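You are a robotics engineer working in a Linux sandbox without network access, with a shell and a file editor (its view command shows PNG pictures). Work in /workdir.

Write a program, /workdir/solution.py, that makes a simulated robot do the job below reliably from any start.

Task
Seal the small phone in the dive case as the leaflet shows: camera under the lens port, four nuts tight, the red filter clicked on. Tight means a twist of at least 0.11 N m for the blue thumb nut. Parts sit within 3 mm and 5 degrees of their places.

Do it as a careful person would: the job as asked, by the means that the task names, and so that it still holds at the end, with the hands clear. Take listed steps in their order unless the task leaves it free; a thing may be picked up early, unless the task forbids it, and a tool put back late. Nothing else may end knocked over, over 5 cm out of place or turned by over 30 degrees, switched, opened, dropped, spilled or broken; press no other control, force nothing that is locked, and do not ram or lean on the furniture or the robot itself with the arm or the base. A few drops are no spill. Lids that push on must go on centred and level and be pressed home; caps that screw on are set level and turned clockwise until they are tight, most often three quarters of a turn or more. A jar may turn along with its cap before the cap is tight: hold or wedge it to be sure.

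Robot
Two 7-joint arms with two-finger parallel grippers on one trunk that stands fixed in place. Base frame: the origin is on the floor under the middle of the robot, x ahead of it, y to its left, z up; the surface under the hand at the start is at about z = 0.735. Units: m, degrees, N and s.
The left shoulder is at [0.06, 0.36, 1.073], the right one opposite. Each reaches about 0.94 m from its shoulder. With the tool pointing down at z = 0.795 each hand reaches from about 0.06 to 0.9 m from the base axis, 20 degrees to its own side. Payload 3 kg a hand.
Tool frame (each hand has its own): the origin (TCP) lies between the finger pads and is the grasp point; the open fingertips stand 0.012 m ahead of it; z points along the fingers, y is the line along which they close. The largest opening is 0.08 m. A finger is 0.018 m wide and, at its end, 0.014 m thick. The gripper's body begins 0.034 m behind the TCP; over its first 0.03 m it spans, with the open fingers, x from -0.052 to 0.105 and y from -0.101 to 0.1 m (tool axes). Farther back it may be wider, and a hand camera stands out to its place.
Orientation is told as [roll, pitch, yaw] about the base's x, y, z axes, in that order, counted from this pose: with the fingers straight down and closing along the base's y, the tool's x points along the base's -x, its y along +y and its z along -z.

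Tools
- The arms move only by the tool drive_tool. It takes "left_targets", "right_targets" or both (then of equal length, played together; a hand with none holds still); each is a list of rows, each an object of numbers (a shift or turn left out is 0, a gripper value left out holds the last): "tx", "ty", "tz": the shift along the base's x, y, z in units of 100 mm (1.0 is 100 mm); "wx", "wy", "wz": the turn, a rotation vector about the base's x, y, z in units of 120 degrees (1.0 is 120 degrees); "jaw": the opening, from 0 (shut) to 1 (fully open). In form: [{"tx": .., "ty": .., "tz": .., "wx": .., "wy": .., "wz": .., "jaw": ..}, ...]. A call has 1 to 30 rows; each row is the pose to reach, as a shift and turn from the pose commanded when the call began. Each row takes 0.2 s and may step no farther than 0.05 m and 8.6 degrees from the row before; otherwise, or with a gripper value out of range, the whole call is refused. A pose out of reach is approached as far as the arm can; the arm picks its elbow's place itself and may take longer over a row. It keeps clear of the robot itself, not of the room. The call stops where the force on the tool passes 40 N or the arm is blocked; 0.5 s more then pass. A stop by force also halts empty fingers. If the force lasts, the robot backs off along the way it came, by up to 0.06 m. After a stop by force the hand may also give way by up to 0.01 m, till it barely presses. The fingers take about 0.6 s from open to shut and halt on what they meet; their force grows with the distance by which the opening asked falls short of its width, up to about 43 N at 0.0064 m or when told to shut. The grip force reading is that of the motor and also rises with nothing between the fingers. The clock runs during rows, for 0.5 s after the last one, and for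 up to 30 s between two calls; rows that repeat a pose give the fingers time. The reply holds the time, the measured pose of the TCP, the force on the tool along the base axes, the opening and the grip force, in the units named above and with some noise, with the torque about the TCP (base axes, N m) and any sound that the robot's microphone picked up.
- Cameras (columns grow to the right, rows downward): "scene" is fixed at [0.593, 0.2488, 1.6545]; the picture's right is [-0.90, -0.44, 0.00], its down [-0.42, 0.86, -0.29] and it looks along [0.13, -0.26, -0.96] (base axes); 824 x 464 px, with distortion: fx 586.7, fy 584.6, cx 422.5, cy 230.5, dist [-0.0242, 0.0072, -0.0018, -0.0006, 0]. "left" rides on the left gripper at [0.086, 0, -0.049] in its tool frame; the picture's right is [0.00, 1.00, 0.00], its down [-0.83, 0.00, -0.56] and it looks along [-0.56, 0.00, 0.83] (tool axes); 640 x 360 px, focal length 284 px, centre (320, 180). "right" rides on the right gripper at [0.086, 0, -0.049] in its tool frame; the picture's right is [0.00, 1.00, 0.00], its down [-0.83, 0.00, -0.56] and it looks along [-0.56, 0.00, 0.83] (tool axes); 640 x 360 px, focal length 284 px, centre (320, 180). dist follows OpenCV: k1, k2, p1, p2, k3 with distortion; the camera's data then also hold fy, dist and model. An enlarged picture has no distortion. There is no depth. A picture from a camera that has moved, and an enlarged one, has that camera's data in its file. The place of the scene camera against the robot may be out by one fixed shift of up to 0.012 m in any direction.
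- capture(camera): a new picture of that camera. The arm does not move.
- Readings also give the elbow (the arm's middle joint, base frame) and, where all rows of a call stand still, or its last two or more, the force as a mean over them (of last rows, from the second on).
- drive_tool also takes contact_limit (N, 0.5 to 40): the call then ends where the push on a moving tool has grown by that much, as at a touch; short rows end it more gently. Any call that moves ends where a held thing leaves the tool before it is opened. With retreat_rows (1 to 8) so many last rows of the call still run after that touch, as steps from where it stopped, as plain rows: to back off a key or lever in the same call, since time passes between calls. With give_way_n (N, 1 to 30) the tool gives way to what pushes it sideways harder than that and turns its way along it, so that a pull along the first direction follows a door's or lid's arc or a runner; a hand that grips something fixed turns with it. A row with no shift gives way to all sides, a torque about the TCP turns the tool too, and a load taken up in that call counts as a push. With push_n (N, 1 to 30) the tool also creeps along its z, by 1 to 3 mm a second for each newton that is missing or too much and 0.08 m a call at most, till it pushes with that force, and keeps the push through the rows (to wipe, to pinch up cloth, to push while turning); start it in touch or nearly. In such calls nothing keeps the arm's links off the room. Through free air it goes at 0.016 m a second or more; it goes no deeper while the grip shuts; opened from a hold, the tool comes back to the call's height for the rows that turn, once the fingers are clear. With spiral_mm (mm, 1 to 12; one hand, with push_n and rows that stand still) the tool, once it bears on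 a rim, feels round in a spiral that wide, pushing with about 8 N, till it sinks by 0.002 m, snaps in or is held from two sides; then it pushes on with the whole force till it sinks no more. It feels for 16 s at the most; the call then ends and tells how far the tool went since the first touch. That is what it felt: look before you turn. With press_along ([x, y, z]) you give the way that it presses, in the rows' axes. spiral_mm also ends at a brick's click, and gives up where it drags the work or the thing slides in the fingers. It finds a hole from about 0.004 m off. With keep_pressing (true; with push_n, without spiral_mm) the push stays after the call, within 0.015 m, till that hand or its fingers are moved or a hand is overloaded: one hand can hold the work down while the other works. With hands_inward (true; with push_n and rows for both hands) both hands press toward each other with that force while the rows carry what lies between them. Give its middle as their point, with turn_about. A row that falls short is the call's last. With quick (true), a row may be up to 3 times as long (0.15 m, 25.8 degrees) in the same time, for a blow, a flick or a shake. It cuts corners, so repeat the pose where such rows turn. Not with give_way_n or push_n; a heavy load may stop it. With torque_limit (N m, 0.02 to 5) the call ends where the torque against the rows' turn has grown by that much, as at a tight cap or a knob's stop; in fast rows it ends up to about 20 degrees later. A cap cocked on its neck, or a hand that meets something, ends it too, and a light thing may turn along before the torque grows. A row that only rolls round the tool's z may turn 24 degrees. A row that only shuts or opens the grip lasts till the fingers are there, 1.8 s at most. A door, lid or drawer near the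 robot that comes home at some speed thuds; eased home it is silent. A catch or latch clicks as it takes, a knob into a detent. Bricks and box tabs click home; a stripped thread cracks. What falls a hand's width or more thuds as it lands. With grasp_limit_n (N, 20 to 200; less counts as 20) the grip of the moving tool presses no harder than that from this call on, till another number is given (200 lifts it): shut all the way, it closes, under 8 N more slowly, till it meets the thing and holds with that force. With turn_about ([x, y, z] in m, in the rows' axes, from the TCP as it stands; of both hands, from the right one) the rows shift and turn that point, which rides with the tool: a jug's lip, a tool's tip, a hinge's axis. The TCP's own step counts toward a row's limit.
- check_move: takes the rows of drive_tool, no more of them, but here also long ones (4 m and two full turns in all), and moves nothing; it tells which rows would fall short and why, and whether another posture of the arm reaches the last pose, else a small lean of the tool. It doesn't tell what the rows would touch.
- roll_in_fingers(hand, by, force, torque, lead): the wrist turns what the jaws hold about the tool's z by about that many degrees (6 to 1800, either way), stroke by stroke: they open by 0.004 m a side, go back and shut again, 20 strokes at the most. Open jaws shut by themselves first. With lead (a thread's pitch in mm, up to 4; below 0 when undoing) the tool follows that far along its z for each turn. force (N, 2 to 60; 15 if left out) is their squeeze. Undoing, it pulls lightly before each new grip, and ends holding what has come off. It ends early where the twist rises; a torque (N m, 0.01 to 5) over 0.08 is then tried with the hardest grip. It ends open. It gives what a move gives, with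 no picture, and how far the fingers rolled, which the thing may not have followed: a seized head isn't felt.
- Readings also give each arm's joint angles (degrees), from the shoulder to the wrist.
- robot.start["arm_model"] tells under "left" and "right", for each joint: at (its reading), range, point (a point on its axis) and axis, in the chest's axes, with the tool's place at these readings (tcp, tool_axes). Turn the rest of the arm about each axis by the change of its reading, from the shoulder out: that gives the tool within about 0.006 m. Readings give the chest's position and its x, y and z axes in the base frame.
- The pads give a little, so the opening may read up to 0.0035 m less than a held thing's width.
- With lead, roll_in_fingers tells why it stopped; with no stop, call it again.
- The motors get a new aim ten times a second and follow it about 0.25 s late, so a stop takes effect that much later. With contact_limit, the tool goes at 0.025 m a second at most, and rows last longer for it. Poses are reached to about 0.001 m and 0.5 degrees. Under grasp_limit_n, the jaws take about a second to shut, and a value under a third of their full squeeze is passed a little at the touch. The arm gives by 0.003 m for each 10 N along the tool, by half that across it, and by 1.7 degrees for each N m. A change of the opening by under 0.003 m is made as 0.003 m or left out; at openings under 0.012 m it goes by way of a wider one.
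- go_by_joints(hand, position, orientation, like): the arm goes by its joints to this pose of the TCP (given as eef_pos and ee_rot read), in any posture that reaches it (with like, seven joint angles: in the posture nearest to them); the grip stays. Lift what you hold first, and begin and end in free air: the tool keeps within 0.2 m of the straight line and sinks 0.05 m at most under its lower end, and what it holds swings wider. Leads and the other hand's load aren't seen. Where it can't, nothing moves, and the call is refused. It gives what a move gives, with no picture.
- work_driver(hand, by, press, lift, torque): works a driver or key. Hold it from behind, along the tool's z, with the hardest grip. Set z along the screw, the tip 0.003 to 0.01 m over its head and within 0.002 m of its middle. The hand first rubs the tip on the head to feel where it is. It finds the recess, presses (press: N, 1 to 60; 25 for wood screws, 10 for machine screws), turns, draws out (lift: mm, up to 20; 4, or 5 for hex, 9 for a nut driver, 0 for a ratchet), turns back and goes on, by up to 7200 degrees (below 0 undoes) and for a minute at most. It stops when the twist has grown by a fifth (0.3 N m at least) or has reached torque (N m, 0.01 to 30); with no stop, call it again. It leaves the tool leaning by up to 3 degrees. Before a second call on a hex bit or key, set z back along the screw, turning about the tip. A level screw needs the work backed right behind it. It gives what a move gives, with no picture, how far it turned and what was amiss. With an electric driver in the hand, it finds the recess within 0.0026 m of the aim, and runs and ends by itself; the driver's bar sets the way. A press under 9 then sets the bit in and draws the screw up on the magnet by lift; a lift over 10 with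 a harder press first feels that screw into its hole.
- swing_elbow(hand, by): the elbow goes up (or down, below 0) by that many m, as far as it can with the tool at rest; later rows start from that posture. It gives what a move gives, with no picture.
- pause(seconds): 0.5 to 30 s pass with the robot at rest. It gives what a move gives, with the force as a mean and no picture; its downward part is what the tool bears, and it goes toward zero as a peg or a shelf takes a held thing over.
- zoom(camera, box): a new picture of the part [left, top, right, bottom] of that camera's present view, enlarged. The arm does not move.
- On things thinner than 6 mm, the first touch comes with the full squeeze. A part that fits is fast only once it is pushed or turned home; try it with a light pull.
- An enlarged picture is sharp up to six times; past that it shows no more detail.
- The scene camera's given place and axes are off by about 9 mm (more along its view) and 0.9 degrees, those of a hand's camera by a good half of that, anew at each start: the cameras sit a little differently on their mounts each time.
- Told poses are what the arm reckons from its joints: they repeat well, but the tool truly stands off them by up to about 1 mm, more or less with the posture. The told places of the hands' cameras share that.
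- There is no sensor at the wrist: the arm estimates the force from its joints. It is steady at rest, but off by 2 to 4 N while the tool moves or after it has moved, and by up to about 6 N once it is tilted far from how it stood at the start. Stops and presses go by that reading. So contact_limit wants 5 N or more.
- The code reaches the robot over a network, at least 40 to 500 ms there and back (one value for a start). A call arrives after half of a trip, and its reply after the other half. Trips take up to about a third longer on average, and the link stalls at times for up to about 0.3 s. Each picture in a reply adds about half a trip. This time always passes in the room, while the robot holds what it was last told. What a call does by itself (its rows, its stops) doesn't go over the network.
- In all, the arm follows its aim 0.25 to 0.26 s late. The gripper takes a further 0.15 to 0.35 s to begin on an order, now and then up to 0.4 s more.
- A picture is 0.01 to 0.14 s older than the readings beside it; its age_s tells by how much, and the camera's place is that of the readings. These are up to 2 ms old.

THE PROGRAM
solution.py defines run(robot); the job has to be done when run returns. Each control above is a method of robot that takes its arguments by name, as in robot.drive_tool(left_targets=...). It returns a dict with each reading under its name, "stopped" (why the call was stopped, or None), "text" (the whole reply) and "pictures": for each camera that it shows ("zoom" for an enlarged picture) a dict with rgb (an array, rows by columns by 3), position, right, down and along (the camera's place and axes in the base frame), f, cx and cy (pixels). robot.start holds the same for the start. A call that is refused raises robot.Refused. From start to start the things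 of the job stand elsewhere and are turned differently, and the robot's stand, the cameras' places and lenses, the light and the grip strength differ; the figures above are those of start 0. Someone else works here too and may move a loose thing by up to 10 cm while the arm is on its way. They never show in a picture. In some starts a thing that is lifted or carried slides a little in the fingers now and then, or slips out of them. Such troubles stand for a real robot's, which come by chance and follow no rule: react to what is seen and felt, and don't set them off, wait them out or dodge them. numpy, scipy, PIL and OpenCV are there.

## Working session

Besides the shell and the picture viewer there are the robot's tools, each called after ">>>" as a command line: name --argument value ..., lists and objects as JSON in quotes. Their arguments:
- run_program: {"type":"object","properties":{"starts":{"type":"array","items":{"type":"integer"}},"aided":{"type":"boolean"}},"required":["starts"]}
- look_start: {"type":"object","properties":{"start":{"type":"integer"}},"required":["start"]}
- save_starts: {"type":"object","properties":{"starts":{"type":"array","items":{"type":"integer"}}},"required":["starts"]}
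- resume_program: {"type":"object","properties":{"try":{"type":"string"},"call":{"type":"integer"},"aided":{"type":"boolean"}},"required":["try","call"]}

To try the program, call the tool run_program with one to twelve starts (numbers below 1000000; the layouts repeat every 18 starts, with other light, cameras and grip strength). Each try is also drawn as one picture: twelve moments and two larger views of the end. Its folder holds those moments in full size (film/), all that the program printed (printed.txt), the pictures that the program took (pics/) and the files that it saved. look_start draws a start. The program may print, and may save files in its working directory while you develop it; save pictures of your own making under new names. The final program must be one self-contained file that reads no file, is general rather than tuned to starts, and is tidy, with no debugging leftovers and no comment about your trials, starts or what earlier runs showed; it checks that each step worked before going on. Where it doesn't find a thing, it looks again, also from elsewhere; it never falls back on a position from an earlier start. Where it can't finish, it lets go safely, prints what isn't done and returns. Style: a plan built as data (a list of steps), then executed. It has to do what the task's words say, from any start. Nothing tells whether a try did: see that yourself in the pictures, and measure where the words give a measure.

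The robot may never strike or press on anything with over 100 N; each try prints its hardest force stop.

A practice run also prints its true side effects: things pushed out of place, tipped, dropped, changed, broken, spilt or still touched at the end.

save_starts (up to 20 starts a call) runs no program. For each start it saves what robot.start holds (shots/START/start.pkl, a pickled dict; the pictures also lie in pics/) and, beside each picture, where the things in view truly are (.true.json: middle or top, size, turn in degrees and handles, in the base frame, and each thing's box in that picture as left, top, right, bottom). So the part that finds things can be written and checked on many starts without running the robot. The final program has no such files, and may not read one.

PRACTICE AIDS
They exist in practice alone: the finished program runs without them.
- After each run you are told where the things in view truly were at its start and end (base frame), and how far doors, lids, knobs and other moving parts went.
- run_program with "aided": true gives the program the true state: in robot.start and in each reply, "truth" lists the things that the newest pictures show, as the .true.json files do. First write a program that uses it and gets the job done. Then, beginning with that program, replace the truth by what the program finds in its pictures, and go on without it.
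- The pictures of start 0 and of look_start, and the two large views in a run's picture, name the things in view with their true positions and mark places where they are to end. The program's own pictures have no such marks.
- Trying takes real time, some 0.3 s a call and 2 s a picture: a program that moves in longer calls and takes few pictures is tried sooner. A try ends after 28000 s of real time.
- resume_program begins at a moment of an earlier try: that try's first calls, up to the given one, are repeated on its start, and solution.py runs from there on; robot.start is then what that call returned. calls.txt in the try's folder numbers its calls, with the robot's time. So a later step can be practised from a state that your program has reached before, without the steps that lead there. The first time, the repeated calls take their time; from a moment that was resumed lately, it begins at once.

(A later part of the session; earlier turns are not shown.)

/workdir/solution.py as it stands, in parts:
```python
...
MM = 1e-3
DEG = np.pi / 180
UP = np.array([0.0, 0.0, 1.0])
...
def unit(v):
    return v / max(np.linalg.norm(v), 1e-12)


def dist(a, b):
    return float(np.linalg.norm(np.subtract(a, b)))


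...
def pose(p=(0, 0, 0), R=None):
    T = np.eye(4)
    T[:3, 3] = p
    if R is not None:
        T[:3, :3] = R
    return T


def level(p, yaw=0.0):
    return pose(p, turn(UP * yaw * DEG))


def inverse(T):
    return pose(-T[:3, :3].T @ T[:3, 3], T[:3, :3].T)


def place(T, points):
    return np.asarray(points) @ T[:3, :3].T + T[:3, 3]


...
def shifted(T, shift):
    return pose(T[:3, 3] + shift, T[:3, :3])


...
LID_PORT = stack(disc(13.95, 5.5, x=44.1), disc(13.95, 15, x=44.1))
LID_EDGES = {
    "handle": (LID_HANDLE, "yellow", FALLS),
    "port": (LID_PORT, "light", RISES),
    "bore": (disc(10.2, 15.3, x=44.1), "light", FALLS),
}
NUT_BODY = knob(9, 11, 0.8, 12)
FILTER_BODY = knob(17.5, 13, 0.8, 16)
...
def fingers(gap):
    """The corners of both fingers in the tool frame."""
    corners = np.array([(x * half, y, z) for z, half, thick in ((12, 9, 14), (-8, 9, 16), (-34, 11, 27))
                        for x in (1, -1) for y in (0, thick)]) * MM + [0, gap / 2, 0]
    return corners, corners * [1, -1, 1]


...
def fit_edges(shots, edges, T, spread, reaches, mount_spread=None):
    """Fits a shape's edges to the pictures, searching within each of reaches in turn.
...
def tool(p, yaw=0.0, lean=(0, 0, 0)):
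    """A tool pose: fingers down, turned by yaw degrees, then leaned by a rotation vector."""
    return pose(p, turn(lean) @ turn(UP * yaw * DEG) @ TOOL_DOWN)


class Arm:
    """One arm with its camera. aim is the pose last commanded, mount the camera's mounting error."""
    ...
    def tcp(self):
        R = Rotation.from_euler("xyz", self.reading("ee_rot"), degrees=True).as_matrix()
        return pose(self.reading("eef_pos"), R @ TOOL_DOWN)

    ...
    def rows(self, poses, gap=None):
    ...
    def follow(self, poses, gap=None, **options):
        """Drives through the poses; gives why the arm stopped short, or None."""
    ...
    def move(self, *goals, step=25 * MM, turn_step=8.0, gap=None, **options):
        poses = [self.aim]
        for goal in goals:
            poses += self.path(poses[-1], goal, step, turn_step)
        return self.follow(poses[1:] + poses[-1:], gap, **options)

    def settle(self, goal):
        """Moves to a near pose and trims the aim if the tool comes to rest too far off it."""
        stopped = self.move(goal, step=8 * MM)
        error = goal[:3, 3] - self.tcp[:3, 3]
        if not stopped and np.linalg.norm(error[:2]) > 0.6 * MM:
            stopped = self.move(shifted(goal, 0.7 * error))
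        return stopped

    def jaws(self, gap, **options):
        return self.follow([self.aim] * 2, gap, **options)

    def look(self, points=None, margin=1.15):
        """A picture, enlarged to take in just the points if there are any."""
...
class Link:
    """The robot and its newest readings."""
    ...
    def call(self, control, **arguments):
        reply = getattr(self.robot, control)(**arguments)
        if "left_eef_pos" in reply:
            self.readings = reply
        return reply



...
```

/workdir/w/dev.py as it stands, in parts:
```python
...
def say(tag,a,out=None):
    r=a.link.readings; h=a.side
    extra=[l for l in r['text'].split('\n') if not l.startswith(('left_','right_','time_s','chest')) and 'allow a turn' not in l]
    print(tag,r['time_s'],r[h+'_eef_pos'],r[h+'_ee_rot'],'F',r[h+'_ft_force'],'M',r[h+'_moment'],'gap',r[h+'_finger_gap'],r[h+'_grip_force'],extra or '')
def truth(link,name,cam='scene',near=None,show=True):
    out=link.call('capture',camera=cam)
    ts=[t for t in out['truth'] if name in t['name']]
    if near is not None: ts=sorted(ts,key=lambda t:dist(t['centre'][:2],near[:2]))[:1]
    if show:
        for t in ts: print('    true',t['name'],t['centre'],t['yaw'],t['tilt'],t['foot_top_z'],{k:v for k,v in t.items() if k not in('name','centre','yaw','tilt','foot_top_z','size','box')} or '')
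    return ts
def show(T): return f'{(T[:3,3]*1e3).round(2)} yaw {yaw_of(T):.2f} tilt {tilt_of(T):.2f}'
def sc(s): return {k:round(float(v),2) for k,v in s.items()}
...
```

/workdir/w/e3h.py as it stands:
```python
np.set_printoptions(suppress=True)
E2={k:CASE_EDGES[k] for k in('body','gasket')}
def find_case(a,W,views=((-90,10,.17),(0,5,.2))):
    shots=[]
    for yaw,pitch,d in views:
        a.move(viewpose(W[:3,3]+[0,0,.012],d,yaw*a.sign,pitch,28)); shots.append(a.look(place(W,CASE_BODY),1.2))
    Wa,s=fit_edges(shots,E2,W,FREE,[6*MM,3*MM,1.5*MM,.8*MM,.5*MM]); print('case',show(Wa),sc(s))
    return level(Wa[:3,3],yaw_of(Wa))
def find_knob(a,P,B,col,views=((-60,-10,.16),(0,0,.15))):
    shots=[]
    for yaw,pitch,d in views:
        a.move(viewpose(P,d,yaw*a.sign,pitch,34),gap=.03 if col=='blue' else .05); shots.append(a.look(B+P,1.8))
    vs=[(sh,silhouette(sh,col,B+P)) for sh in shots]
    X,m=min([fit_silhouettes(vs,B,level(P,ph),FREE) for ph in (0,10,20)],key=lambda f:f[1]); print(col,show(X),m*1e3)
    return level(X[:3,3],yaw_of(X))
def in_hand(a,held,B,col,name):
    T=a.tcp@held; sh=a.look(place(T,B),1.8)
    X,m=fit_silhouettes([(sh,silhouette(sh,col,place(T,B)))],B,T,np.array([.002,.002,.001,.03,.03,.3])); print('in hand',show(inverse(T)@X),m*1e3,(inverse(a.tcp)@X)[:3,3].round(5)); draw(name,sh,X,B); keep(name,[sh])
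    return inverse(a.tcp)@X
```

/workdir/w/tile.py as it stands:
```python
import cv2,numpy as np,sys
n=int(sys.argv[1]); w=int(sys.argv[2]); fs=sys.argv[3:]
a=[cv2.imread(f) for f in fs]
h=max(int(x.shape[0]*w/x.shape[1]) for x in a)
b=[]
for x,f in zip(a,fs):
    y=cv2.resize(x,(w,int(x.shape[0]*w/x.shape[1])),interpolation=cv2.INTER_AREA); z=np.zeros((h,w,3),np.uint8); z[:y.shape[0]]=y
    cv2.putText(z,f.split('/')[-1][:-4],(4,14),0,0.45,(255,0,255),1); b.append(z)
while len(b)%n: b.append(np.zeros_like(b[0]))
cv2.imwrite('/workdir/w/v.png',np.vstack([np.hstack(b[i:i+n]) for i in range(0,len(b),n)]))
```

```bash
cd /workdir; cat runs/017_start7/printed.txt | sed 's/the arm would meet the other arm/OTHER/g; s/short by//g; s/ degrees//g' | cut -c1-260
```

```text
(1, 1) -70 -90 180 ['ok', 'ok']
(1, 1) -70 -125 180 ['ok', 'ok']
(1, 1) -70 -150 180 ['ok', '/8  row 2 (row 2: joint 4 at its end (1 is at the shoulder);  0.105 m and 17.0 degree']
(1, 1) -70 -155 0 ['/10  row 3, 4, 9 (row 3: joint 4 at its end (1 is at the shoulder);  0.045 m and 36.0 ', '/11  row 3, 4, 5, 6, 7, 8, 9, 10, 11 (row 3: joint 4 at its end (1 is at the shoulder); short ', '/11  row 2, 3, 4, 5, 6, 7, 8, 9, 10, 11 (row 2: join
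(1, 1) -70 -180 0 ['/10  row 3, 4 (row 3: joint 4 at its end (1 is at the shoulder);  0.04 m and 28.0 degr', '/10  row 2, 3, 4, 5 (row 2: joint 4 at its end (1 is at the shoulder);  0.015 m and 11', '/10  row 2, 3, 4, 5, 6, 7, 8, 9, 10 (row 2: joint 4 at its e
(1, 1) -110 -90 180 ['ok', 'ok']
(1, 1) -110 -125 180 ['ok', 'ok']
(1, 1) -110 -150 180 ['ok', '/8  row 2 (row 2: joint 4 at its end (1 is at the shoulder);  0.105 m and 17.0 degree']
(1, 1) -110 -155 0 ['/10  row 3, 4 (row 3: joint 4 at its end (1 is at the shoulder);  0.045 m and 36.0 deg', '/11  row 3, 4, 5, 6, 7, 8, 9, 10, 11 (row 3: joint 4 at its end (1 is at the shoulder); short ', '/11  row 2, 3, 4, 5, 6, 7, 8, 9, 10, 11 (row 2: joi
(1, 1) -110 -180 0 ['/10  row 3, 4 (row 3: joint 4 at its end (1 is at the shoulder);  0.04 m and 28.0 degr', '/10  row 2, 3, 4, 5 (row 2: joint 4 at its end (1 is at the shoulder);  0.015 m and 11', '/10  row 2, 3, 4, 5, 6, 7, 8, 9, 10 (row 2: joint 4 at its 
(1, 1) -150 -90 180 ['ok', 'ok']
(1, 1) -150 -125 180 ['ok', 'ok']
(1, 1) -150 -150 180 ['ok', '/8  row 2 (row 2: joint 4 at its end (1 is at the shoulder);  0.105 m and 17.0 degree']
(1, 1) -150 -155 0 ['/10  row 3, 4 (row 3: joint 4 at its end (1 is at the shoulder);  0.045 m and 36.0 deg', '/11  row 3, 4, 5, 6, 7, 8, 9, 10, 11 (row 3: joint 4 at its end (1 is at the shoulder); short ', '/11  row 2, 3, 4, 5, 6, 7, 8, 9, 10, 11 (row 2: joi
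(1, 1) -150 -180 0 ['/10  row 3, 4 (row 3: joint 4 at its end (1 is at the shoulder);  0.04 m and 28.0 degr', '/10  row 2, 3, 4, 5 (row 2: joint 4 at its end (1 is at the shoulder);  0.015 m and 11', '/10  row 2, 3, 4, 5, 6, 7, 8, 9, 10 (row 2: joint 4 at its 
(1, 1) -30 -90 180 ['ok', 'ok']
(1, 1) -30 -125 180 ['ok', '/8  row 7 (row 7: OTHER;  0.014 m and 0.0; another']
(1, 1) -30 -150 180 ['ok', '/8  row 2 (row 2: joint 4 at its end (1 is at the shoulder);  0.105 m and 17.0 degree']
(1, 1) -30 -155 0 ['/10  row 3, 4, 9, 10 (row 3: joint 4 at its end (1 is at the shoulder);  0.045 m and 3', '/11  row 3, 4, 5, 6, 7, 8, 9, 10, 11 (row 3: joint 4 at its end (1 is at the shoulder); short ', '/11  row 2, 3, 4, 5, 6, 7, 8, 9, 10, 11 (row 2: join
(1, 1) -30 -180 0 ['/10  row 3, 4 (row 3: joint 4 at its end (1 is at the shoulder);  0.04 m and 28.0 degr', '/10  row 2, 3, 4, 5 (row 2: joint 4 at its end (1 is at the shoulder);  0.015 m and 11', '/10  row 2, 3, 4, 5, 6, 7, 8, 9, 10 (row 2: joint 4 at its e
(-1, 1) -70 -90 180 ['ok', 'ok']
(-1, 1) -70 -55 180 ['ok', 'ok']
(-1, 1) -70 -30 180 ['ok', 'ok']
(-1, 1) -70 -25 0 ['ok', 'ok', 'ok']
(-1, 1) -70 0 0 ['ok', 'ok', 'ok']
(-1, 1) -110 -90 180 ['ok', 'ok']
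(-1, 1) -110 -55 180 ['ok', 'ok']
(-1, 1) -110 -30 180 ['ok', 'ok']
(-1, 1) -110 -25 0 ['ok', 'ok', 'ok']
(-1, 1) -110 0 0 ['ok', 'ok', 'ok']
(-1, 1) -150 -90 180 ['ok', 'ok']
(-1, 1) -150 -55 180 ['ok', 'ok']
(-1, 1) -150 -30 180 ['ok', 'ok']
(-1, 1) -150 -25 0 ['ok', 'ok', 'ok']
(-1, 1) -150 0 0 ['ok', 'ok', 'ok']
(-1, 1) -30 -90 180 ['ok', 'ok']
(-1, 1) -30 -55 180 ['ok', 'ok']
(-1, 1) -30 -30 180 ['ok', 'ok']
(-1, 1) -30 -25 0 ['ok', 'ok', 'ok']
(-1, 1) -30 0 0 ['ok', 'ok', 'ok']
```

```bash
cd /workdir; cat > w/e5h.py <<'E'
def hold_pose(W,sx,sy,heading,lean,flip):
    d=np.array([np.cos(heading*DEG),np.sin(heading*DEG),0])
    T=tool([0,0,0],heading+flip,np.cross(UP,d)*lean*DEG)
    return shifted(T,place(W,[sx,sy,.021])-place(T,[.009 if flip else -.009,0,.012]))
def ladder(link,L,R,W,S,p,ts):
    def st(tag):
        ex=[l for l in link.readings['text'].split('\n') if not l.startswith(('left_','right_','time_s','chest')) and 'allow a turn' not in l]
        ts={t['name']:t for t in sorted(link.call('capture',camera='left')['truth'],key=lambda t:-dist(t['centre'],S))}
        r=link.readings
        print(tag,r['time_s'],r['left_eef_pos'],'yaw',r['left_ee_rot'][2],'F',r['left_ft_force'],r['left_finger_gap'],'nut',ts['blue thumb nut']['yaw'],ts['blue thumb nut']['foot_top_z'],'case',ts.get('dive housing',{}).get('yaw'),ts.get('dive housing',{}).get('centre'),ex)
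    L.aim=L.tcp; L.move(tool(p,-70))
    G=hold_pose(W,-.045,-.040,-90,25,180)
    print(R.move(shifted(G,np.array([0,-.2,.08])),shifted(G,np.array([0,-.03,.025])),shifted(G,UP*.008),gap=0)); say('hold',R)
    print(R.move(shifted(G,-UP*.006),contact_limit=6)); say('hold',R)
    R.follow([R.aim]*4,push_n=15,keep_pressing=True,press_along=[0,0,-1]); say('press',R)
    link.call('capture',camera='scene'); st('start')
    for t in ts:
        L.aim=L.tcp; print(L.move(tool(p,-70)) or '',end='')
        link.call('roll_in_fingers',hand='left',by=60,force=15 if t<.1 else 60,torque=t,lead=0.8); st(t)
    say('press',R)
E
cat > w/e5.py <<'E'
def run(robot):
    robot.start["arm_model"]=robot.start.get("arm_model",{s:{"point":[[0.06,0.36*k,0]]} for s,k in (("left",1),("right",-1))})
    link=Link(robot); link.call('pause',seconds=0.5); L,R=Arm(link,'left'),Arm(link,'right')
    ladder(link,L,R,level([.398,.005,.7346],.5),np.array([.4705,.044,.761]),L.tcp[:3,3].copy(),(.11,.14,.17,.2,.25,.25,.3,.3,.4,.4,.6,.6,1,2))
E
cat src/[a-d]_*.py w/dev.py w/e3h.py w/e5h.py w/e5.py > solution.py
```

```text
(no output)
```

>>> resume_program --try "011_start7" --call 100 --aided true

```text
start 7: the program ran to its end; ended at 444 s after 50 calls; force stops 1, the hardest at 40 N; side effects: none; picture: runs/018_start7/film.png
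truly, at the start (base frame, m): dive housing middle [0.65, -0.011, 0.756], turned -93.0 degrees; small teal phone middle [0.681, 0.141, 0.745], turned 91.0 degrees; clear housing lid middle [0.686, -0.207, 0.75], turned 147.0 degrees; blue thumb nut middle [0.533, 0.072, 0.746], turned 127.0 degrees; blue thumb nut middle [0.512, 0.031, 0.746], turned 70.0 degrees; blue thumb nut middle [0.526, 0.232, 0.746], turned 157.0 degrees; blue thumb nut middle [0.784, 0.01, 0.744], turned -109.0 degrees; red lens filter middle [0.524, 0.163, 0.747], turned 35.0 degrees; dive case board middle [0.642, -0.01, 0.738], turned -93.0 degrees; dive case leaflet middle [0.941, -0.022, 0.868], turned -82.0 degrees
truly, at the end (base frame, m): dive housing middle [0.377, 0.043, 0.75], turned -129.0 degrees; small teal phone middle [0.383, 0.038, 0.743], turned -129.0 degrees; clear housing lid middle [0.384, 0.039, 0.76], turned -129.0 degrees; blue thumb nut middle [0.464, 0.023, 0.761], turned 54.0 degrees; blue thumb nut middle [0.512, 0.031, 0.746], turned 70.0 degrees; blue thumb nut middle [0.526, 0.232, 0.746], turned 157.0 degrees; blue thumb nut middle [0.784, 0.01, 0.744], turned -110.0 degrees; red lens filter middle [0.524, 0.163, 0.747], turned 35.0 degrees; dive case board middle [0.642, -0.01, 0.738], turned -93.0 degrees
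1.3, 1.6] 0.0271 nut 90.0 [0.756, 0.767] case -94.0 [0.386, 0.01, 0.75] ['stops so far: 1, the hardest at 40 N', 'fingers rolled: 60.0', 'strokes: 1']
0.25 388.6 [0.4695, 0.044, 0.7709] yaw -129.7 F [-0.4, 0.5, 1.2] 0.0265 nut 78.0 [0.756, 0.767] case -105.0 [0.379, 0.024, 0.75] ['stops so far: 1, the hardest at 40 N', 'fingers rolled: 60.0', 'strokes: 1']
0.3 398.1 [0.4709, 0.0439, 0.7712] yaw -130.0 F [-1.7, -1.0, 0.7] 0.0271 nut 74.0 [0.756, 0.767] case -109.0 [0.379, 0.029, 0.75] ['stops so far: 1, the hardest at 40 N', 'fingers rolled: 60.0', 'strokes: 1']
0.3 407.7 [0.4695, 0.0431, 0.7719] yaw -129.9 F [-0.4, -0.5, 1.6] 0.0275 nut 65.0 [0.756, 0.767] case -118.0 [0.377, 0.042, 0.75] ['stops so far: 1, the hardest at 40 N', 'fingers rolled: 60.0', 'strokes: 1']
0.4 427.4 [0.4705, 0.0441, 0.7682] yaw -78.0 F [-0.5, -0.2, 1.9] 0.0 nut 70.0 [0.741, 0.752] case -128.0 [0.377, 0.044, 0.75] ['stops so far: 1, the hardest at 40 N', 'fingers rolled: 47.0', 'strokes: 1', 'stopped: the grip shut on nothing']
0.4 430.8 [0.47, 0.0442, 0.7706] yaw -69.9 F [0.1, 0.2, -2.0] 0.0 nut 54.0 [0.756, 0.767] case -129.0 [0.377, 0.043, 0.75] ['stops so far: 1, the hardest at 40 N', 'fingers rolled: 0.0', 'strokes: 0', 'stopped: the jaws are shut, and hold nothing']
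0.6 434.1 [0.4699, 0.0445, 0.7715] yaw -69.9 F [0.5, 0.9, 1.1] 0.0 nut 54.0 [0.756, 0.767] case -129.0 [0.377, 0.043, 0.75] ['stops so far: 1, the hardest at 40 N', 'fingers rolled: 0.0', 'strokes: 0', 'stopped: the jaws are shut, and hold nothing']
0.6 437.3 [0.4705, 0.0445, 0.7713] yaw -69.9 F [0.9, -0.5, 2.1] 0.0 nut 54.0 [0.756, 0.767] case -129.0 [0.377, 0.043, 0.75] ['stops so far: 1, the hardest at 40 N', 'fingers rolled: 0.0', 'strokes: 0', 'stopped: the jaws are shut, and hold nothing']
1 440.5 [0.4704, 0.0444, 0.7713] yaw -70.4 F [-0.4, 1.2, 0.6] 0.0 nut 54.0 [0.756, 0.767] case -129.0 [0.377, 0.043, 0.75] ['stops so far: 1, the hardest at 40 N', 'fingers rolled: 0.0', 'strokes: 0', 'stopped: the jaws are shut, and hold nothing']
2 443.8 [0.4704, 0.0448, 0.7702] yaw -69.9 F [1.1, 0.5, 1.6] 0.0 nut 54.0 [0.756, 0.767] case -129.0 [0.377, 0.043, 0.75] ['stops so far: 1, the hardest at 40 N', 'fingers rolled: 0.0', 'strokes: 0', 'stopped: the jaws are shut, and hold nothing']
press 443.8 [0.354, -0.0316, 0.771] [0.0, -24.8, 90.0] F [0.8, -0.3, -0.8] M [0.12, 0.22, 0.18] gap 0.0 0.0 ['stops so far: 1, the hardest at 40 N', 'fingers rolled: 0.0', 'strokes: 0', 'stopped: the jaws are shut, and hold nothing']
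```

```bash
cd /workdir; cat runs/018_start7/printed.txt | cut -c1-330
```

```text
None
hold 315.8 [0.3536, -0.0325, 0.7777] [0.1, -24.8, 89.8] F [0.9, 0.0, -1.4] M [0.05, 0.06, 0.13] gap 0.0 20.6 
stopped in row 1 (right hand): the force on the tool changed by as much as was asked; the commanded pose now lies on the row's line, as far along as the tool got
hold 317.0 [0.3533, -0.0328, 0.771] [0.1, -24.8, 89.8] F [-1.1, -1.3, -0.4] M [0.15, -0.12, 0.08] gap 0.0 20.4 ["stopped in row 1 (right hand): the force on the tool changed by as much as was asked; the commanded pose now lies on the row's line, as far along as the tool got"]
press 318.5 [0.3534, -0.0327, 0.7709] [0.0, -24.7, 89.9] F [-3.4, -4.4, 15.4] M [0.08, -0.08, 0.04] gap 0.0 20.4 
start 318.5 [0.4704, 0.0443, 0.7717] yaw -70.0 F [-0.7, 0.1, 2.3] 0.0262 nut 127.0 [0.756, 0.767] case -89.0 [0.391, 0.005, 0.75] []
0.11 332.3 [0.471, 0.0449, 0.7712] yaw -76.5 F [0.4, 0.1, 1.3] 0.0273 nut 126.0 [0.756, 0.767] case -89.0 [0.391, 0.005, 0.75] ['fingers rolled: 2.0', 'strokes: 2', 'stopped: the twist at the wrist rose to the torque asked for']
0.14 346.4 [0.4708, 0.0458, 0.7709] yaw -79.0 F [-1.2, -0.8, 1.0] 0.0273 nut 123.0 [0.756, 0.767] case -89.0 [0.391, 0.005, 0.75] ['fingers rolled: 2.0', 'strokes: 2', 'stopped: the twist at the wrist rose to the torque asked for']
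0.17 360.8 [0.4711, 0.0449, 0.7719] yaw -82.5 F [-0.3, -1.6, 0.4] 0.0273 nut 120.0 [0.756, 0.767] case -89.0 [0.391, 0.006, 0.75] ['fingers rolled: 2.0', 'strokes: 2', 'stopped: the twist at the wrist rose to the torque asked for']
0.2 369.8 [0.4712, 0.0465, 0.7708] yaw -83.9 F [-1.7, 0.3, 1.0] 0.0162 nut 118.0 [0.756, 0.767] case -89.0 [0.391, 0.006, 0.75] ['stops so far: 1, the hardest at 40 N', 'stopped: the force on the tool passed its limit at 40 N (the readings are from after the stop); the commanded pose is now the measured one', 'fingers rolled: 11
0.25 379.0 [0.4698, 0.0439, 0.7719] yaw -130.3 F [-2.4, 1.3, 1.6] 0.0271 nut 90.0 [0.756, 0.767] case -94.0 [0.386, 0.01, 0.75] ['stops so far: 1, the hardest at 40 N', 'fingers rolled: 60.0', 'strokes: 1']
0.25 388.6 [0.4695, 0.044, 0.7709] yaw -129.7 F [-0.4, 0.5, 1.2] 0.0265 nut 78.0 [0.756, 0.767] case -105.0 [0.379, 0.024, 0.75] ['stops so far: 1, the hardest at 40 N', 'fingers rolled: 60.0', 'strokes: 1']
0.3 398.1 [0.4709, 0.0439, 0.7712] yaw -130.0 F [-1.7, -1.0, 0.7] 0.0271 nut 74.0 [0.756, 0.767] case -109.0 [0.379, 0.029, 0.75] ['stops so far: 1, the hardest at 40 N', 'fingers rolled: 60.0', 'strokes: 1']
0.3 407.7 [0.4695, 0.0431, 0.7719] yaw -129.9 F [-0.4, -0.5, 1.6] 0.0275 nut 65.0 [0.756, 0.767] case -118.0 [0.377, 0.042, 0.75] ['stops so far: 1, the hardest at 40 N', 'fingers rolled: 60.0', 'strokes: 1']
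0.4 427.4 [0.4705, 0.0441, 0.7682] yaw -78.0 F [-0.5, -0.2, 1.9] 0.0 nut 70.0 [0.741, 0.752] case -128.0 [0.377, 0.044, 0.75] ['stops so far: 1, the hardest at 40 N', 'fingers rolled: 47.0', 'strokes: 1', 'stopped: the grip shut on nothing']
0.4 430.8 [0.47, 0.0442, 0.7706] yaw -69.9 F [0.1, 0.2, -2.0] 0.0 nut 54.0 [0.756, 0.767] case -129.0 [0.377, 0.043, 0.75] ['stops so far: 1, the hardest at 40 N', 'fingers rolled: 0.0', 'strokes: 0', 'stopped: the jaws are shut, and hold nothing']
0.6 434.1 [0.4699, 0.0445, 0.7715] yaw -69.9 F [0.5, 0.9, 1.1] 0.0 nut 54.0 [0.756, 0.767] case -129.0 [0.377, 0.043, 0.75] ['stops so far: 1, the hardest at 40 N', 'fingers rolled: 0.0', 'strokes: 0', 'stopped: the jaws are shut, and hold nothing']
0.6 437.3 [0.4705, 0.0445, 0.7713] yaw -69.9 F [0.9, -0.5, 2.1] 0.0 nut 54.0 [0.756, 0.767] case -129.0 [0.377, 0.043, 0.75] ['stops so far: 1, the hardest at 40 N', 'fingers rolled: 0.0', 'strokes: 0', 'stopped: the jaws are shut, and hold nothing']
1 440.5 [0.4704, 0.0444, 0.7713] yaw -70.4 F [-0.4, 1.2, 0.6] 0.0 nut 54.0 [0.756, 0.767] case -129.0 [0.377, 0.043, 0.75] ['stops so far: 1, the hardest at 40 N', 'fingers rolled: 0.0', 'strokes: 0', 'stopped: the jaws are shut, and hold nothing']
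2 443.8 [0.4704, 0.0448, 0.7702] yaw -69.9 F [1.1, 0.5, 1.6] 0.0 nut 54.0 [0.756, 0.767] case -129.0 [0.377, 0.043, 0.75] ['stops so far: 1, the hardest at 40 N', 'fingers rolled: 0.0', 'strokes: 0', 'stopped: the jaws are shut, and hold nothing']
press 443.8 [0.354, -0.0316, 0.771] [0.0, -24.8, 90.0] F [0.8, -0.3, -0.8] M [0.12, 0.22, 0.18] gap 0.0 0.0 ['stops so far: 1, the hardest at 40 N', 'fingers rolled: 0.0', 'strokes: 0', 'stopped: the jaws are shut, and hold nothing']
```

```bash
cd /workdir/runs/018_start7; grep "^0.2 " printed.txt; sed -n 100,125p calls.txt; ls pics | grep png | tr '\n' ' '; ls film; python ../../w/tile.py 2 900 $(ls pics/*scene.png | tail -1) $(ls pics/*left.png | head -5)
```

```text
0.2 369.8 [0.4712, 0.0465, 0.7708] yaw -83.9 F [-1.7, 0.3, 1.0] 0.0162 nut 118.0 [0.756, 0.767] case -89.0 [0.391, 0.006, 0.75] ['stops so far: 1, the hardest at 40 N', 'stopped: the force on the tool passed its limit at 40 N (the readings are from after the stop); the commanded pose is now the measured one', 'fingers rolled: 11.0', 'strokes: 1']
100 301.9 s roll_in_fingers
101 303.0 s pause
102 307.4 s drive_tool
103 312.0 s drive_tool
104 315.8 s drive_tool
105 317.0 s drive_tool
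106 318.5 s drive_tool
107 318.6 s capture
108 318.7 s capture
109 319.8 s drive_tool
110 332.3 s roll_in_fingers
111 332.4 s capture
112 333.4 s drive_tool
113 346.4 s roll_in_fingers
114 346.5 s capture
115 347.7 s drive_tool
116 360.8 s roll_in_fingers
117 360.8 s capture
118 362.1 s drive_tool
119 369.8 s roll_in_fingers
120 369.8 s capture
121 371.1 s drive_tool
122 379.0 s roll_in_fingers
123 379.1 s capture
124 381.5 s drive_tool
125 388.6 s roll_in_fingers
137_scene.png 138_left.png 141_left.png 145_left.png 148_left.png 152_left.png 155_left.png 158_left.png 162_left.png 165_left.png 169_left.png 172_left.png 175_left.png 178_left.png 181_left.png 184_left.png 00_252s.png
01_302s.png
02_302s.png
03_318s.png
04_319s.png
05_346s.png
06_346s.png
07_370s.png
08_391s.png
09_427s.png
10_427s.png
11_444s.png
```

View /workdir/w/v.png

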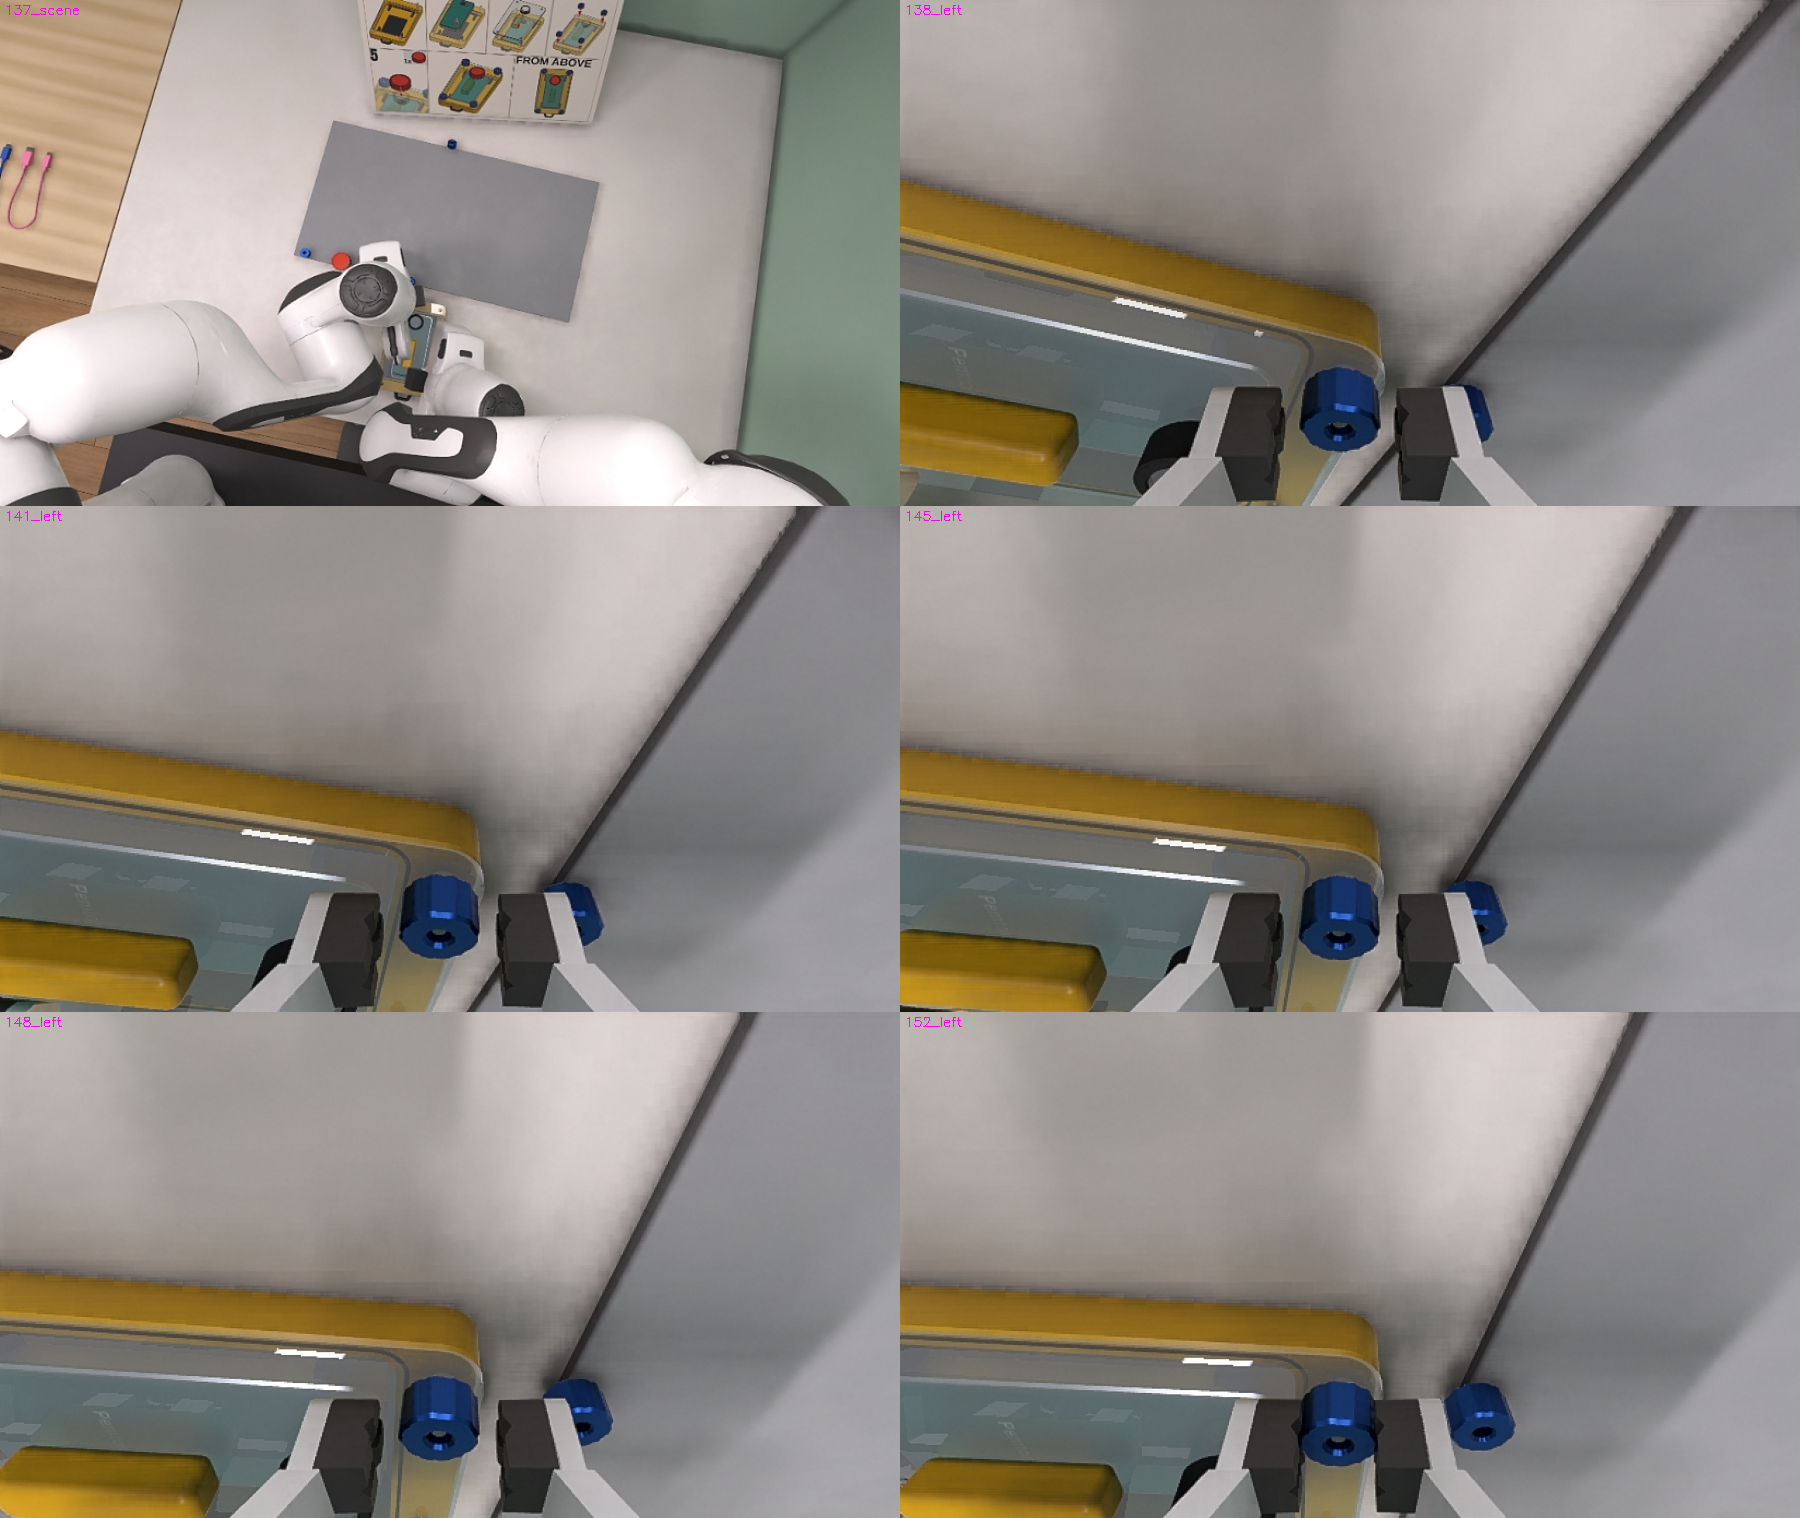

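```bash
cd /workdir; cat > w/e5h.py <<'E'
def ladder(link,L,R,W,ts,cage=.008,lean=0):
    S=place(W,[.073,.038,.0265]); p=S+UP*.0095
    def st(tag):
        ex=[l for l in link.readings['text'].split('\n') if not l.startswith(('left_','right_','time_s','chest')) and 'allow a turn' not in l]
        ts={t['name']:t for t in sorted(link.call('capture',camera='left')['truth'],key=lambda t:-dist(t['centre'],S))}
        r=link.readings
        print(tag,r['time_s'],r['left_eef_pos'],'yaw',r['left_ee_rot'][2],'F',r['left_ft_force'],r['right_ft_force'],'nut',ts['blue thumb nut']['yaw'],'case',ts.get('dive housing',{}).get('yaw'),ts.get('dive housing',{}).get('centre'),[e[:60] for e in ex])
    L.move(tool(p+UP*.03,-130),gap=.028); L.settle(tool(p,-130))
    d=unit(place(W,[-.073,-.038,0])-place(W,[.073,.038,0]))
    G=tool(place(W,[-.073,-.038,.036]),27,np.cross(UP,d)*lean*DEG)
    print(R.move(shifted(G,np.array([0,-.2,.06])),shifted(G,UP*.025),gap=.03)); say('hold',R)
    print(R.move(G,contact_limit=8)); R.jaws(cage); say('hold',R)
    link.call('capture',camera='scene'); link.call('capture',camera='right'); st('start')
    for t in ts:
        L.aim=L.tcp; print(L.settle(tool(p,-130)) or '',end='')
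        link.call('roll_in_fingers',hand='left',by=45,force=15 if t<.1 else 60,torque=t,lead=0.8); st(t)
E
cat > w/e5.py <<'E'
def run(robot):
    robot.start["arm_model"]=robot.start.get("arm_model",{s:{"point":[[0.06,0.36*k,0]]} for s,k in (("left",1),("right",-1))})
    link=Link(robot); link.call('pause',seconds=0.5); L,R=Arm(link,'left'),Arm(link,'right')
    L.mount=np.array([0.00254, 0.00075, 0.00532, -0.00581, -0.0002, -0.00289])
    L.move(shifted(L.aim,UP*.05)); W=find_case(L,level([.398,.005,.7346],.5))
    ladder(link,L,R,W,(.11,.14,.17,.2,.25,.25,.3,.3,.4,.4,.6,.6,1,2,.3,.25,.2,.17,.14))
E
cat src/[a-d]_*.py w/dev.py w/e3h.py w/e5h.py w/e5.py > solution.py
```

```text
(no output)
```

>>> resume_program --try "011_start7" --call 100 --aided true

```text
start 7: the program ran to its end; ended at 569 s after 78 calls; force stops 0; side effects: dive housing is still touched; picture: runs/019_start7/film.png
truly, at the start (base frame, m): dive housing middle [0.65, -0.011, 0.756], turned -93.0 degrees; small teal phone middle [0.681, 0.141, 0.745], turned 91.0 degrees; clear housing lid middle [0.686, -0.207, 0.75], turned 147.0 degrees; blue thumb nut middle [0.533, 0.072, 0.746], turned 127.0 degrees; blue thumb nut middle [0.512, 0.031, 0.746], turned 70.0 degrees; blue thumb nut middle [0.526, 0.232, 0.746], turned 157.0 degrees; blue thumb nut middle [0.784, 0.01, 0.744], turned -109.0 degrees; red lens filter middle [0.524, 0.163, 0.747], turned 35.0 degrees; dive case board middle [0.642, -0.01, 0.738], turned -93.0 degrees; dive case leaflet middle [0.941, -0.022, 0.868], turned -82.0 degrees
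truly, at the end (base frame, m): dive housing middle [0.388, 0.005, 0.75], turned -90.0 degrees; small teal phone middle [0.396, 0.005, 0.743], turned -89.0 degrees; clear housing lid middle [0.396, 0.005, 0.76], turned -90.0 degrees; blue thumb nut middle [0.469, 0.043, 0.761], turned 98.0 degrees; blue thumb nut middle [0.512, 0.031, 0.746], turned 70.0 degrees; blue thumb nut middle [0.526, 0.232, 0.746], turned 157.0 degrees; blue thumb nut middle [0.784, 0.01, 0.744], turned -110.0 degrees; red lens filter middle [0.524, 0.163, 0.747], turned 35.0 degrees; dive case board middle [0.642, -0.01, 0.738], turned -93.0 degrees
.3, -0.8, 2.3] [-0.5, -0.6, -0.4] nut 102.0 case -90.0 [0.389, 0.005, 0.75] ['fingers rolled: 11.0', 'strokes: 2', 'stopped: the twist at the wrist rose to the torque asked for']
0.3 434.2 [0.4703, 0.0449, 0.7701] yaw -173.9 F [0.0, 0.5, 0.8] [-0.1, -0.3, -0.1] nut 101.0 case -89.0 [0.389, 0.005, 0.75] ['fingers rolled: 45.0', 'strokes: 2']
0.3 443.0 [0.4702, 0.044, 0.7705] yaw -174.7 F [1.1, 0.2, 0.7] [-0.1, 0.1, -0.4] nut 101.0 case -90.0 [0.389, 0.005, 0.75] ['fingers rolled: 45.0', 'strokes: 1']
0.4 451.9 [0.4695, 0.0447, 0.7698] yaw -175.0 F [-0.1, 0.5, 2.2] [-0.3, -0.1, -0.2] nut 101.0 case -89.0 [0.389, 0.005, 0.75] ['fingers rolled: 45.0', 'strokes: 1']
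0.4 460.7 [0.4705, 0.0443, 0.7699] yaw -175.3 F [-1.1, -2.4, 2.2] [-0.4, 0.4, -0.3] nut 100.0 case -90.0 [0.389, 0.005, 0.75] ['fingers rolled: 45.0', 'strokes: 1']
0.6 469.0 [0.4698, 0.0445, 0.7703] yaw -174.9 F [-0.2, -0.6, -0.6] [-0.2, 0.1, -0.4] nut 100.0 case -89.0 [0.389, 0.005, 0.75] ['fingers rolled: 45.0', 'strokes: 1']
0.6 477.3 [0.4697, 0.0444, 0.7705] yaw -174.7 F [0.9, -1.1, 0.6] [-0.2, -0.1, -0.2] nut 100.0 case -90.0 [0.389, 0.005, 0.75] ['fingers rolled: 45.0', 'strokes: 1']
1 485.5 [0.4696, 0.0448, 0.77] yaw -175.1 F [-1.5, 1.0, 0.1] [-0.2, 0.1, -0.2] nut 100.0 case -89.0 [0.389, 0.005, 0.75] ['fingers rolled: 45.0', 'strokes: 1']
2 493.8 [0.4698, 0.0449, 0.7703] yaw -174.9 F [0.4, -0.2, 0.1] [-0.1, -0.2, -0.2] nut 100.0 case -89.0 [0.389, 0.005, 0.75] ['fingers rolled: 45.0', 'strokes: 1']
0.3 502.9 [0.4692, 0.0439, 0.7696] yaw -175.0 F [0.4, -0.8, 0.0] [-1.0, 0.2, -0.6] nut 99.0 case -90.0 [0.389, 0.005, 0.75] ['fingers rolled: 45.0', 'strokes: 1']
0.25 520.6 [0.4695, 0.0439, 0.7705] yaw -176.2 F [-0.3, 0.7, 1.6] [0.0, 0.3, -0.6] nut 98.0 case -90.0 [0.389, 0.005, 0.75] ['fingers rolled: 45.0', 'strokes: 2']
0.2 537.4 [0.4699, 0.0445, 0.7703] yaw -150.6 F [-0.4, -0.6, 1.2] [0.2, 0.1, 0.3] nut 98.0 case -90.0 [0.389, 0.005, 0.75] ['fingers rolled: 19.0', 'strokes: 2', 'stopped: the twist at the wrist rose to the torque asked for']
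0.17 552.6 [0.4699, 0.0448, 0.7706] yaw -151.0 F [-2.1, 0.7, 1.6] [-0.5, -0.4, -0.4] nut 98.0 case -89.0 [0.389, 0.005, 0.75] ['fingers rolled: 19.0', 'strokes: 2', 'stopped: the twist at the wrist rose to the torque asked for']
0.14 568.7 [0.4695, 0.0441, 0.7703] yaw -149.8 F [0.9, -0.4, -0.2] [-0.8, -1.1, -1.0] nut 98.0 case -90.0 [0.388, 0.005, 0.75] ['fingers rolled: 19.0', 'strokes: 2', 'stopped: the twist at the wrist rose to the torque asked for']
```

```bash
cd /workdir; cat runs/019_start7/printed.txt | cut -c1-330
```

```text
case [397.62   5.14 734.19] yaw 1.09 tilt 0.34 {'body': 0.93, 'gasket': 0.96}
None
hold 324.6 [0.3255, -0.0339, 0.7951] [-0.1, 0.0, 27.0] F [-0.7, -0.4, -0.4] M [0.12, -0.2, -0.06] gap 0.0296 0.1 
None
hold 327.8 [0.3253, -0.0338, 0.7696] [-0.1, 0.0, 27.0] F [-0.6, -1.0, 0.1] M [0.21, -0.08, -0.09] gap 0.0071 0.0 
start 327.8 [0.4698, 0.0448, 0.7706] yaw -129.7 F [-2.1, -0.8, 1.0] [-0.6, -1.0, 0.1] nut 127.0 case -89.0 [0.391, 0.004, 0.75] []
0.11 342.2 [0.4705, 0.0445, 0.7695] yaw -138.4 F [-1.0, 1.3, 1.8] [-0.7, -1.0, 0.1] nut 113.0 case -89.0 [0.391, 0.005, 0.75] ['fingers rolled: 1.0', 'strokes: 2', 'stopped: the twist at the wrist rose to the torque asked for']
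0.14 357.5 [0.4702, 0.0439, 0.7702] yaw -136.1 F [0.0, 0.0, 0.5] [-1.5, 0.2, 1.3] nut 111.0 case -90.0 [0.39, 0.005, 0.75] ['fingers rolled: 2.0', 'strokes: 2', 'stopped: the twist at the wrist rose to the torque asked for']
0.17 372.4 [0.4692, 0.0438, 0.7703] yaw -139.0 F [-0.8, 1.5, 3.0] [-0.7, 0.5, 0.4] nut 108.0 case -89.0 [0.39, 0.005, 0.75] ['fingers rolled: 2.0', 'strokes: 2', 'stopped: the twist at the wrist rose to the torque asked for']
0.2 386.6 [0.4704, 0.0447, 0.7702] yaw -143.7 F [-1.1, 1.3, 1.6] [0.3, -0.3, 0.0] nut 104.0 case -90.0 [0.389, 0.005, 0.75] ['fingers rolled: 10.0', 'strokes: 2', 'stopped: the twist at the wrist rose to the torque asked for']
0.25 402.6 [0.4696, 0.0448, 0.7705] yaw 179.8 F [-0.4, -1.2, 1.2] [0.0, -0.5, 0.9] nut 103.0 case -89.0 [0.389, 0.005, 0.75] ['fingers rolled: 45.0', 'strokes: 2']
0.25 417.9 [0.4696, 0.0444, 0.7697] yaw -148.2 F [-0.3, -0.8, 2.3] [-0.5, -0.6, -0.4] nut 102.0 case -90.0 [0.389, 0.005, 0.75] ['fingers rolled: 11.0', 'strokes: 2', 'stopped: the twist at the wrist rose to the torque asked for']
0.3 434.2 [0.4703, 0.0449, 0.7701] yaw -173.9 F [0.0, 0.5, 0.8] [-0.1, -0.3, -0.1] nut 101.0 case -89.0 [0.389, 0.005, 0.75] ['fingers rolled: 45.0', 'strokes: 2']
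0.3 443.0 [0.4702, 0.044, 0.7705] yaw -174.7 F [1.1, 0.2, 0.7] [-0.1, 0.1, -0.4] nut 101.0 case -90.0 [0.389, 0.005, 0.75] ['fingers rolled: 45.0', 'strokes: 1']
0.4 451.9 [0.4695, 0.0447, 0.7698] yaw -175.0 F [-0.1, 0.5, 2.2] [-0.3, -0.1, -0.2] nut 101.0 case -89.0 [0.389, 0.005, 0.75] ['fingers rolled: 45.0', 'strokes: 1']
0.4 460.7 [0.4705, 0.0443, 0.7699] yaw -175.3 F [-1.1, -2.4, 2.2] [-0.4, 0.4, -0.3] nut 100.0 case -90.0 [0.389, 0.005, 0.75] ['fingers rolled: 45.0', 'strokes: 1']
0.6 469.0 [0.4698, 0.0445, 0.7703] yaw -174.9 F [-0.2, -0.6, -0.6] [-0.2, 0.1, -0.4] nut 100.0 case -89.0 [0.389, 0.005, 0.75] ['fingers rolled: 45.0', 'strokes: 1']
0.6 477.3 [0.4697, 0.0444, 0.7705] yaw -174.7 F [0.9, -1.1, 0.6] [-0.2, -0.1, -0.2] nut 100.0 case -90.0 [0.389, 0.005, 0.75] ['fingers rolled: 45.0', 'strokes: 1']
1 485.5 [0.4696, 0.0448, 0.77] yaw -175.1 F [-1.5, 1.0, 0.1] [-0.2, 0.1, -0.2] nut 100.0 case -89.0 [0.389, 0.005, 0.75] ['fingers rolled: 45.0', 'strokes: 1']
2 493.8 [0.4698, 0.0449, 0.7703] yaw -174.9 F [0.4, -0.2, 0.1] [-0.1, -0.2, -0.2] nut 100.0 case -89.0 [0.389, 0.005, 0.75] ['fingers rolled: 45.0', 'strokes: 1']
0.3 502.9 [0.4692, 0.0439, 0.7696] yaw -175.0 F [0.4, -0.8, 0.0] [-1.0, 0.2, -0.6] nut 99.0 case -90.0 [0.389, 0.005, 0.75] ['fingers rolled: 45.0', 'strokes: 1']
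0.25 520.6 [0.4695, 0.0439, 0.7705] yaw -176.2 F [-0.3, 0.7, 1.6] [0.0, 0.3, -0.6] nut 98.0 case -90.0 [0.389, 0.005, 0.75] ['fingers rolled: 45.0', 'strokes: 2']
0.2 537.4 [0.4699, 0.0445, 0.7703] yaw -150.6 F [-0.4, -0.6, 1.2] [0.2, 0.1, 0.3] nut 98.0 case -90.0 [0.389, 0.005, 0.75] ['fingers rolled: 19.0', 'strokes: 2', 'stopped: the twist at the wrist rose to the torque asked for']
0.17 552.6 [0.4699, 0.0448, 0.7706] yaw -151.0 F [-2.1, 0.7, 1.6] [-0.5, -0.4, -0.4] nut 98.0 case -89.0 [0.389, 0.005, 0.75] ['fingers rolled: 19.0', 'strokes: 2', 'stopped: the twist at the wrist rose to the torque asked for']
0.14 568.7 [0.4695, 0.0441, 0.7703] yaw -149.8 F [0.9, -0.4, -0.2] [-0.8, -1.1, -1.0] nut 98.0 case -90.0 [0.388, 0.005, 0.75] ['fingers rolled: 19.0', 'strokes: 2', 'stopped: the twist at the wrist rose to the torque asked for']
```

```bash
cd /workdir; cat > w/e5.py <<'E'
def run(robot):
    robot.start["arm_model"]=robot.start.get("arm_model",{s:{"point":[[0.06,0.36*k,0]]} for s,k in (("left",1),("right",-1))})
    link=Link(robot); link.call('pause',seconds=0.5); L,R=Arm(link,'left'),Arm(link,'right')
    L.mount=np.array([0.00254, 0.00075, 0.00532, -0.00581, -0.0002, -0.00289])
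    L.move(shifted(L.aim,UP*.05)); W=find_case(L,level([.398,.005,.7346],.5))
    sh=L.look(place(W,LID_PORT+[0,0,.016]),3)
    Ld,s=fit_edges([sh],LID_EDGES,W@pose([0,0,.016]),np.array([.002,.002,.0003,.003,.003,.01]),[2*MM,1*MM,.5*MM]); print('lid',show(inverse(W)@Ld),sc(s))
    X=find_knob(L,np.array([0.524,0.163,0.7475]),FILTER_BODY,'red')
    G=tool(X[:3,3]+[0,0,.0085],0)
    L.move(shifted(G,UP*.04)); L.move(G,contact_limit=10); L.jaws(0); say('grip',L)
    held=inverse(L.tcp)@X
    L.move(shifted(G,UP*.04),step=.01)
    held=in_hand(L,held,FILTER_BODY,'red','held_f')
    S=place(Ld,[.0441,0,.015+.0065])
    P=tool([0,0,0],0); P=shifted(P,S-place(P,held[:3,3]))
    L.move(shifted(P,UP*.03),step=.015); L.settle(shifted(P,UP*.004)); say('above',L); print('goal',P[:3,3]); L.look(place(L.tcp@held,FILTER_BODY),2)
    L.move(shifted(L.aim,-UP*.014),contact_limit=6); say('down',L); L.look(place(L.tcp@held,FILTER_BODY),2); truth(link,'filter',cam='left')
    L.jaws(.042); L.move(shifted(L.aim,UP*.025),step=.01); truth(link,'filter',cam='left'); L.jaws(0)
    L.move(shifted(L.aim,-UP*.025),contact_limit=6); say('touch',L)
    for f in (10,15,20,25,30):
        L.follow([L.aim]*6,push_n=f); say(f'push {f}',L); truth(link,'filter',cam='left')
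        print({k:v for k,v in link.readings.items() if not k.startswith(('left','right','chest','text','truth','pictures'))})
    L.move(shifted(L.aim,UP*.05),gap=.03)
    X=find_knob(L,S,FILTER_BODY,'red',((-90,-20,.14),(0,-20,.14))); print(show(inverse(W)@X))
    # a nut turned over: lay it on its side, then on its head
    X=find_knob(L,np.array([0.526,0.232,0.7465]),NUT_BODY,'blue')
    ax=np.array([1.,0,0]); Q=np.array([.58,.2,.741])
    def lean(p,a): return tool(p,-90,ax*a*DEG)
    G=lean(X[:3,3],45); G=G@pose([0,0,-.001])
    G=shifted(G,UP*(0.7425-min(place(G,fingers(.02)[0])[:,2])))
    print(link.call('check_move',**L.rows([G]))['text'][:200])
E
cat src/[a-d]_*.py w/dev.py w/e3h.py w/e5h.py w/e5.py > solution.py
```

```text
(no output)
```

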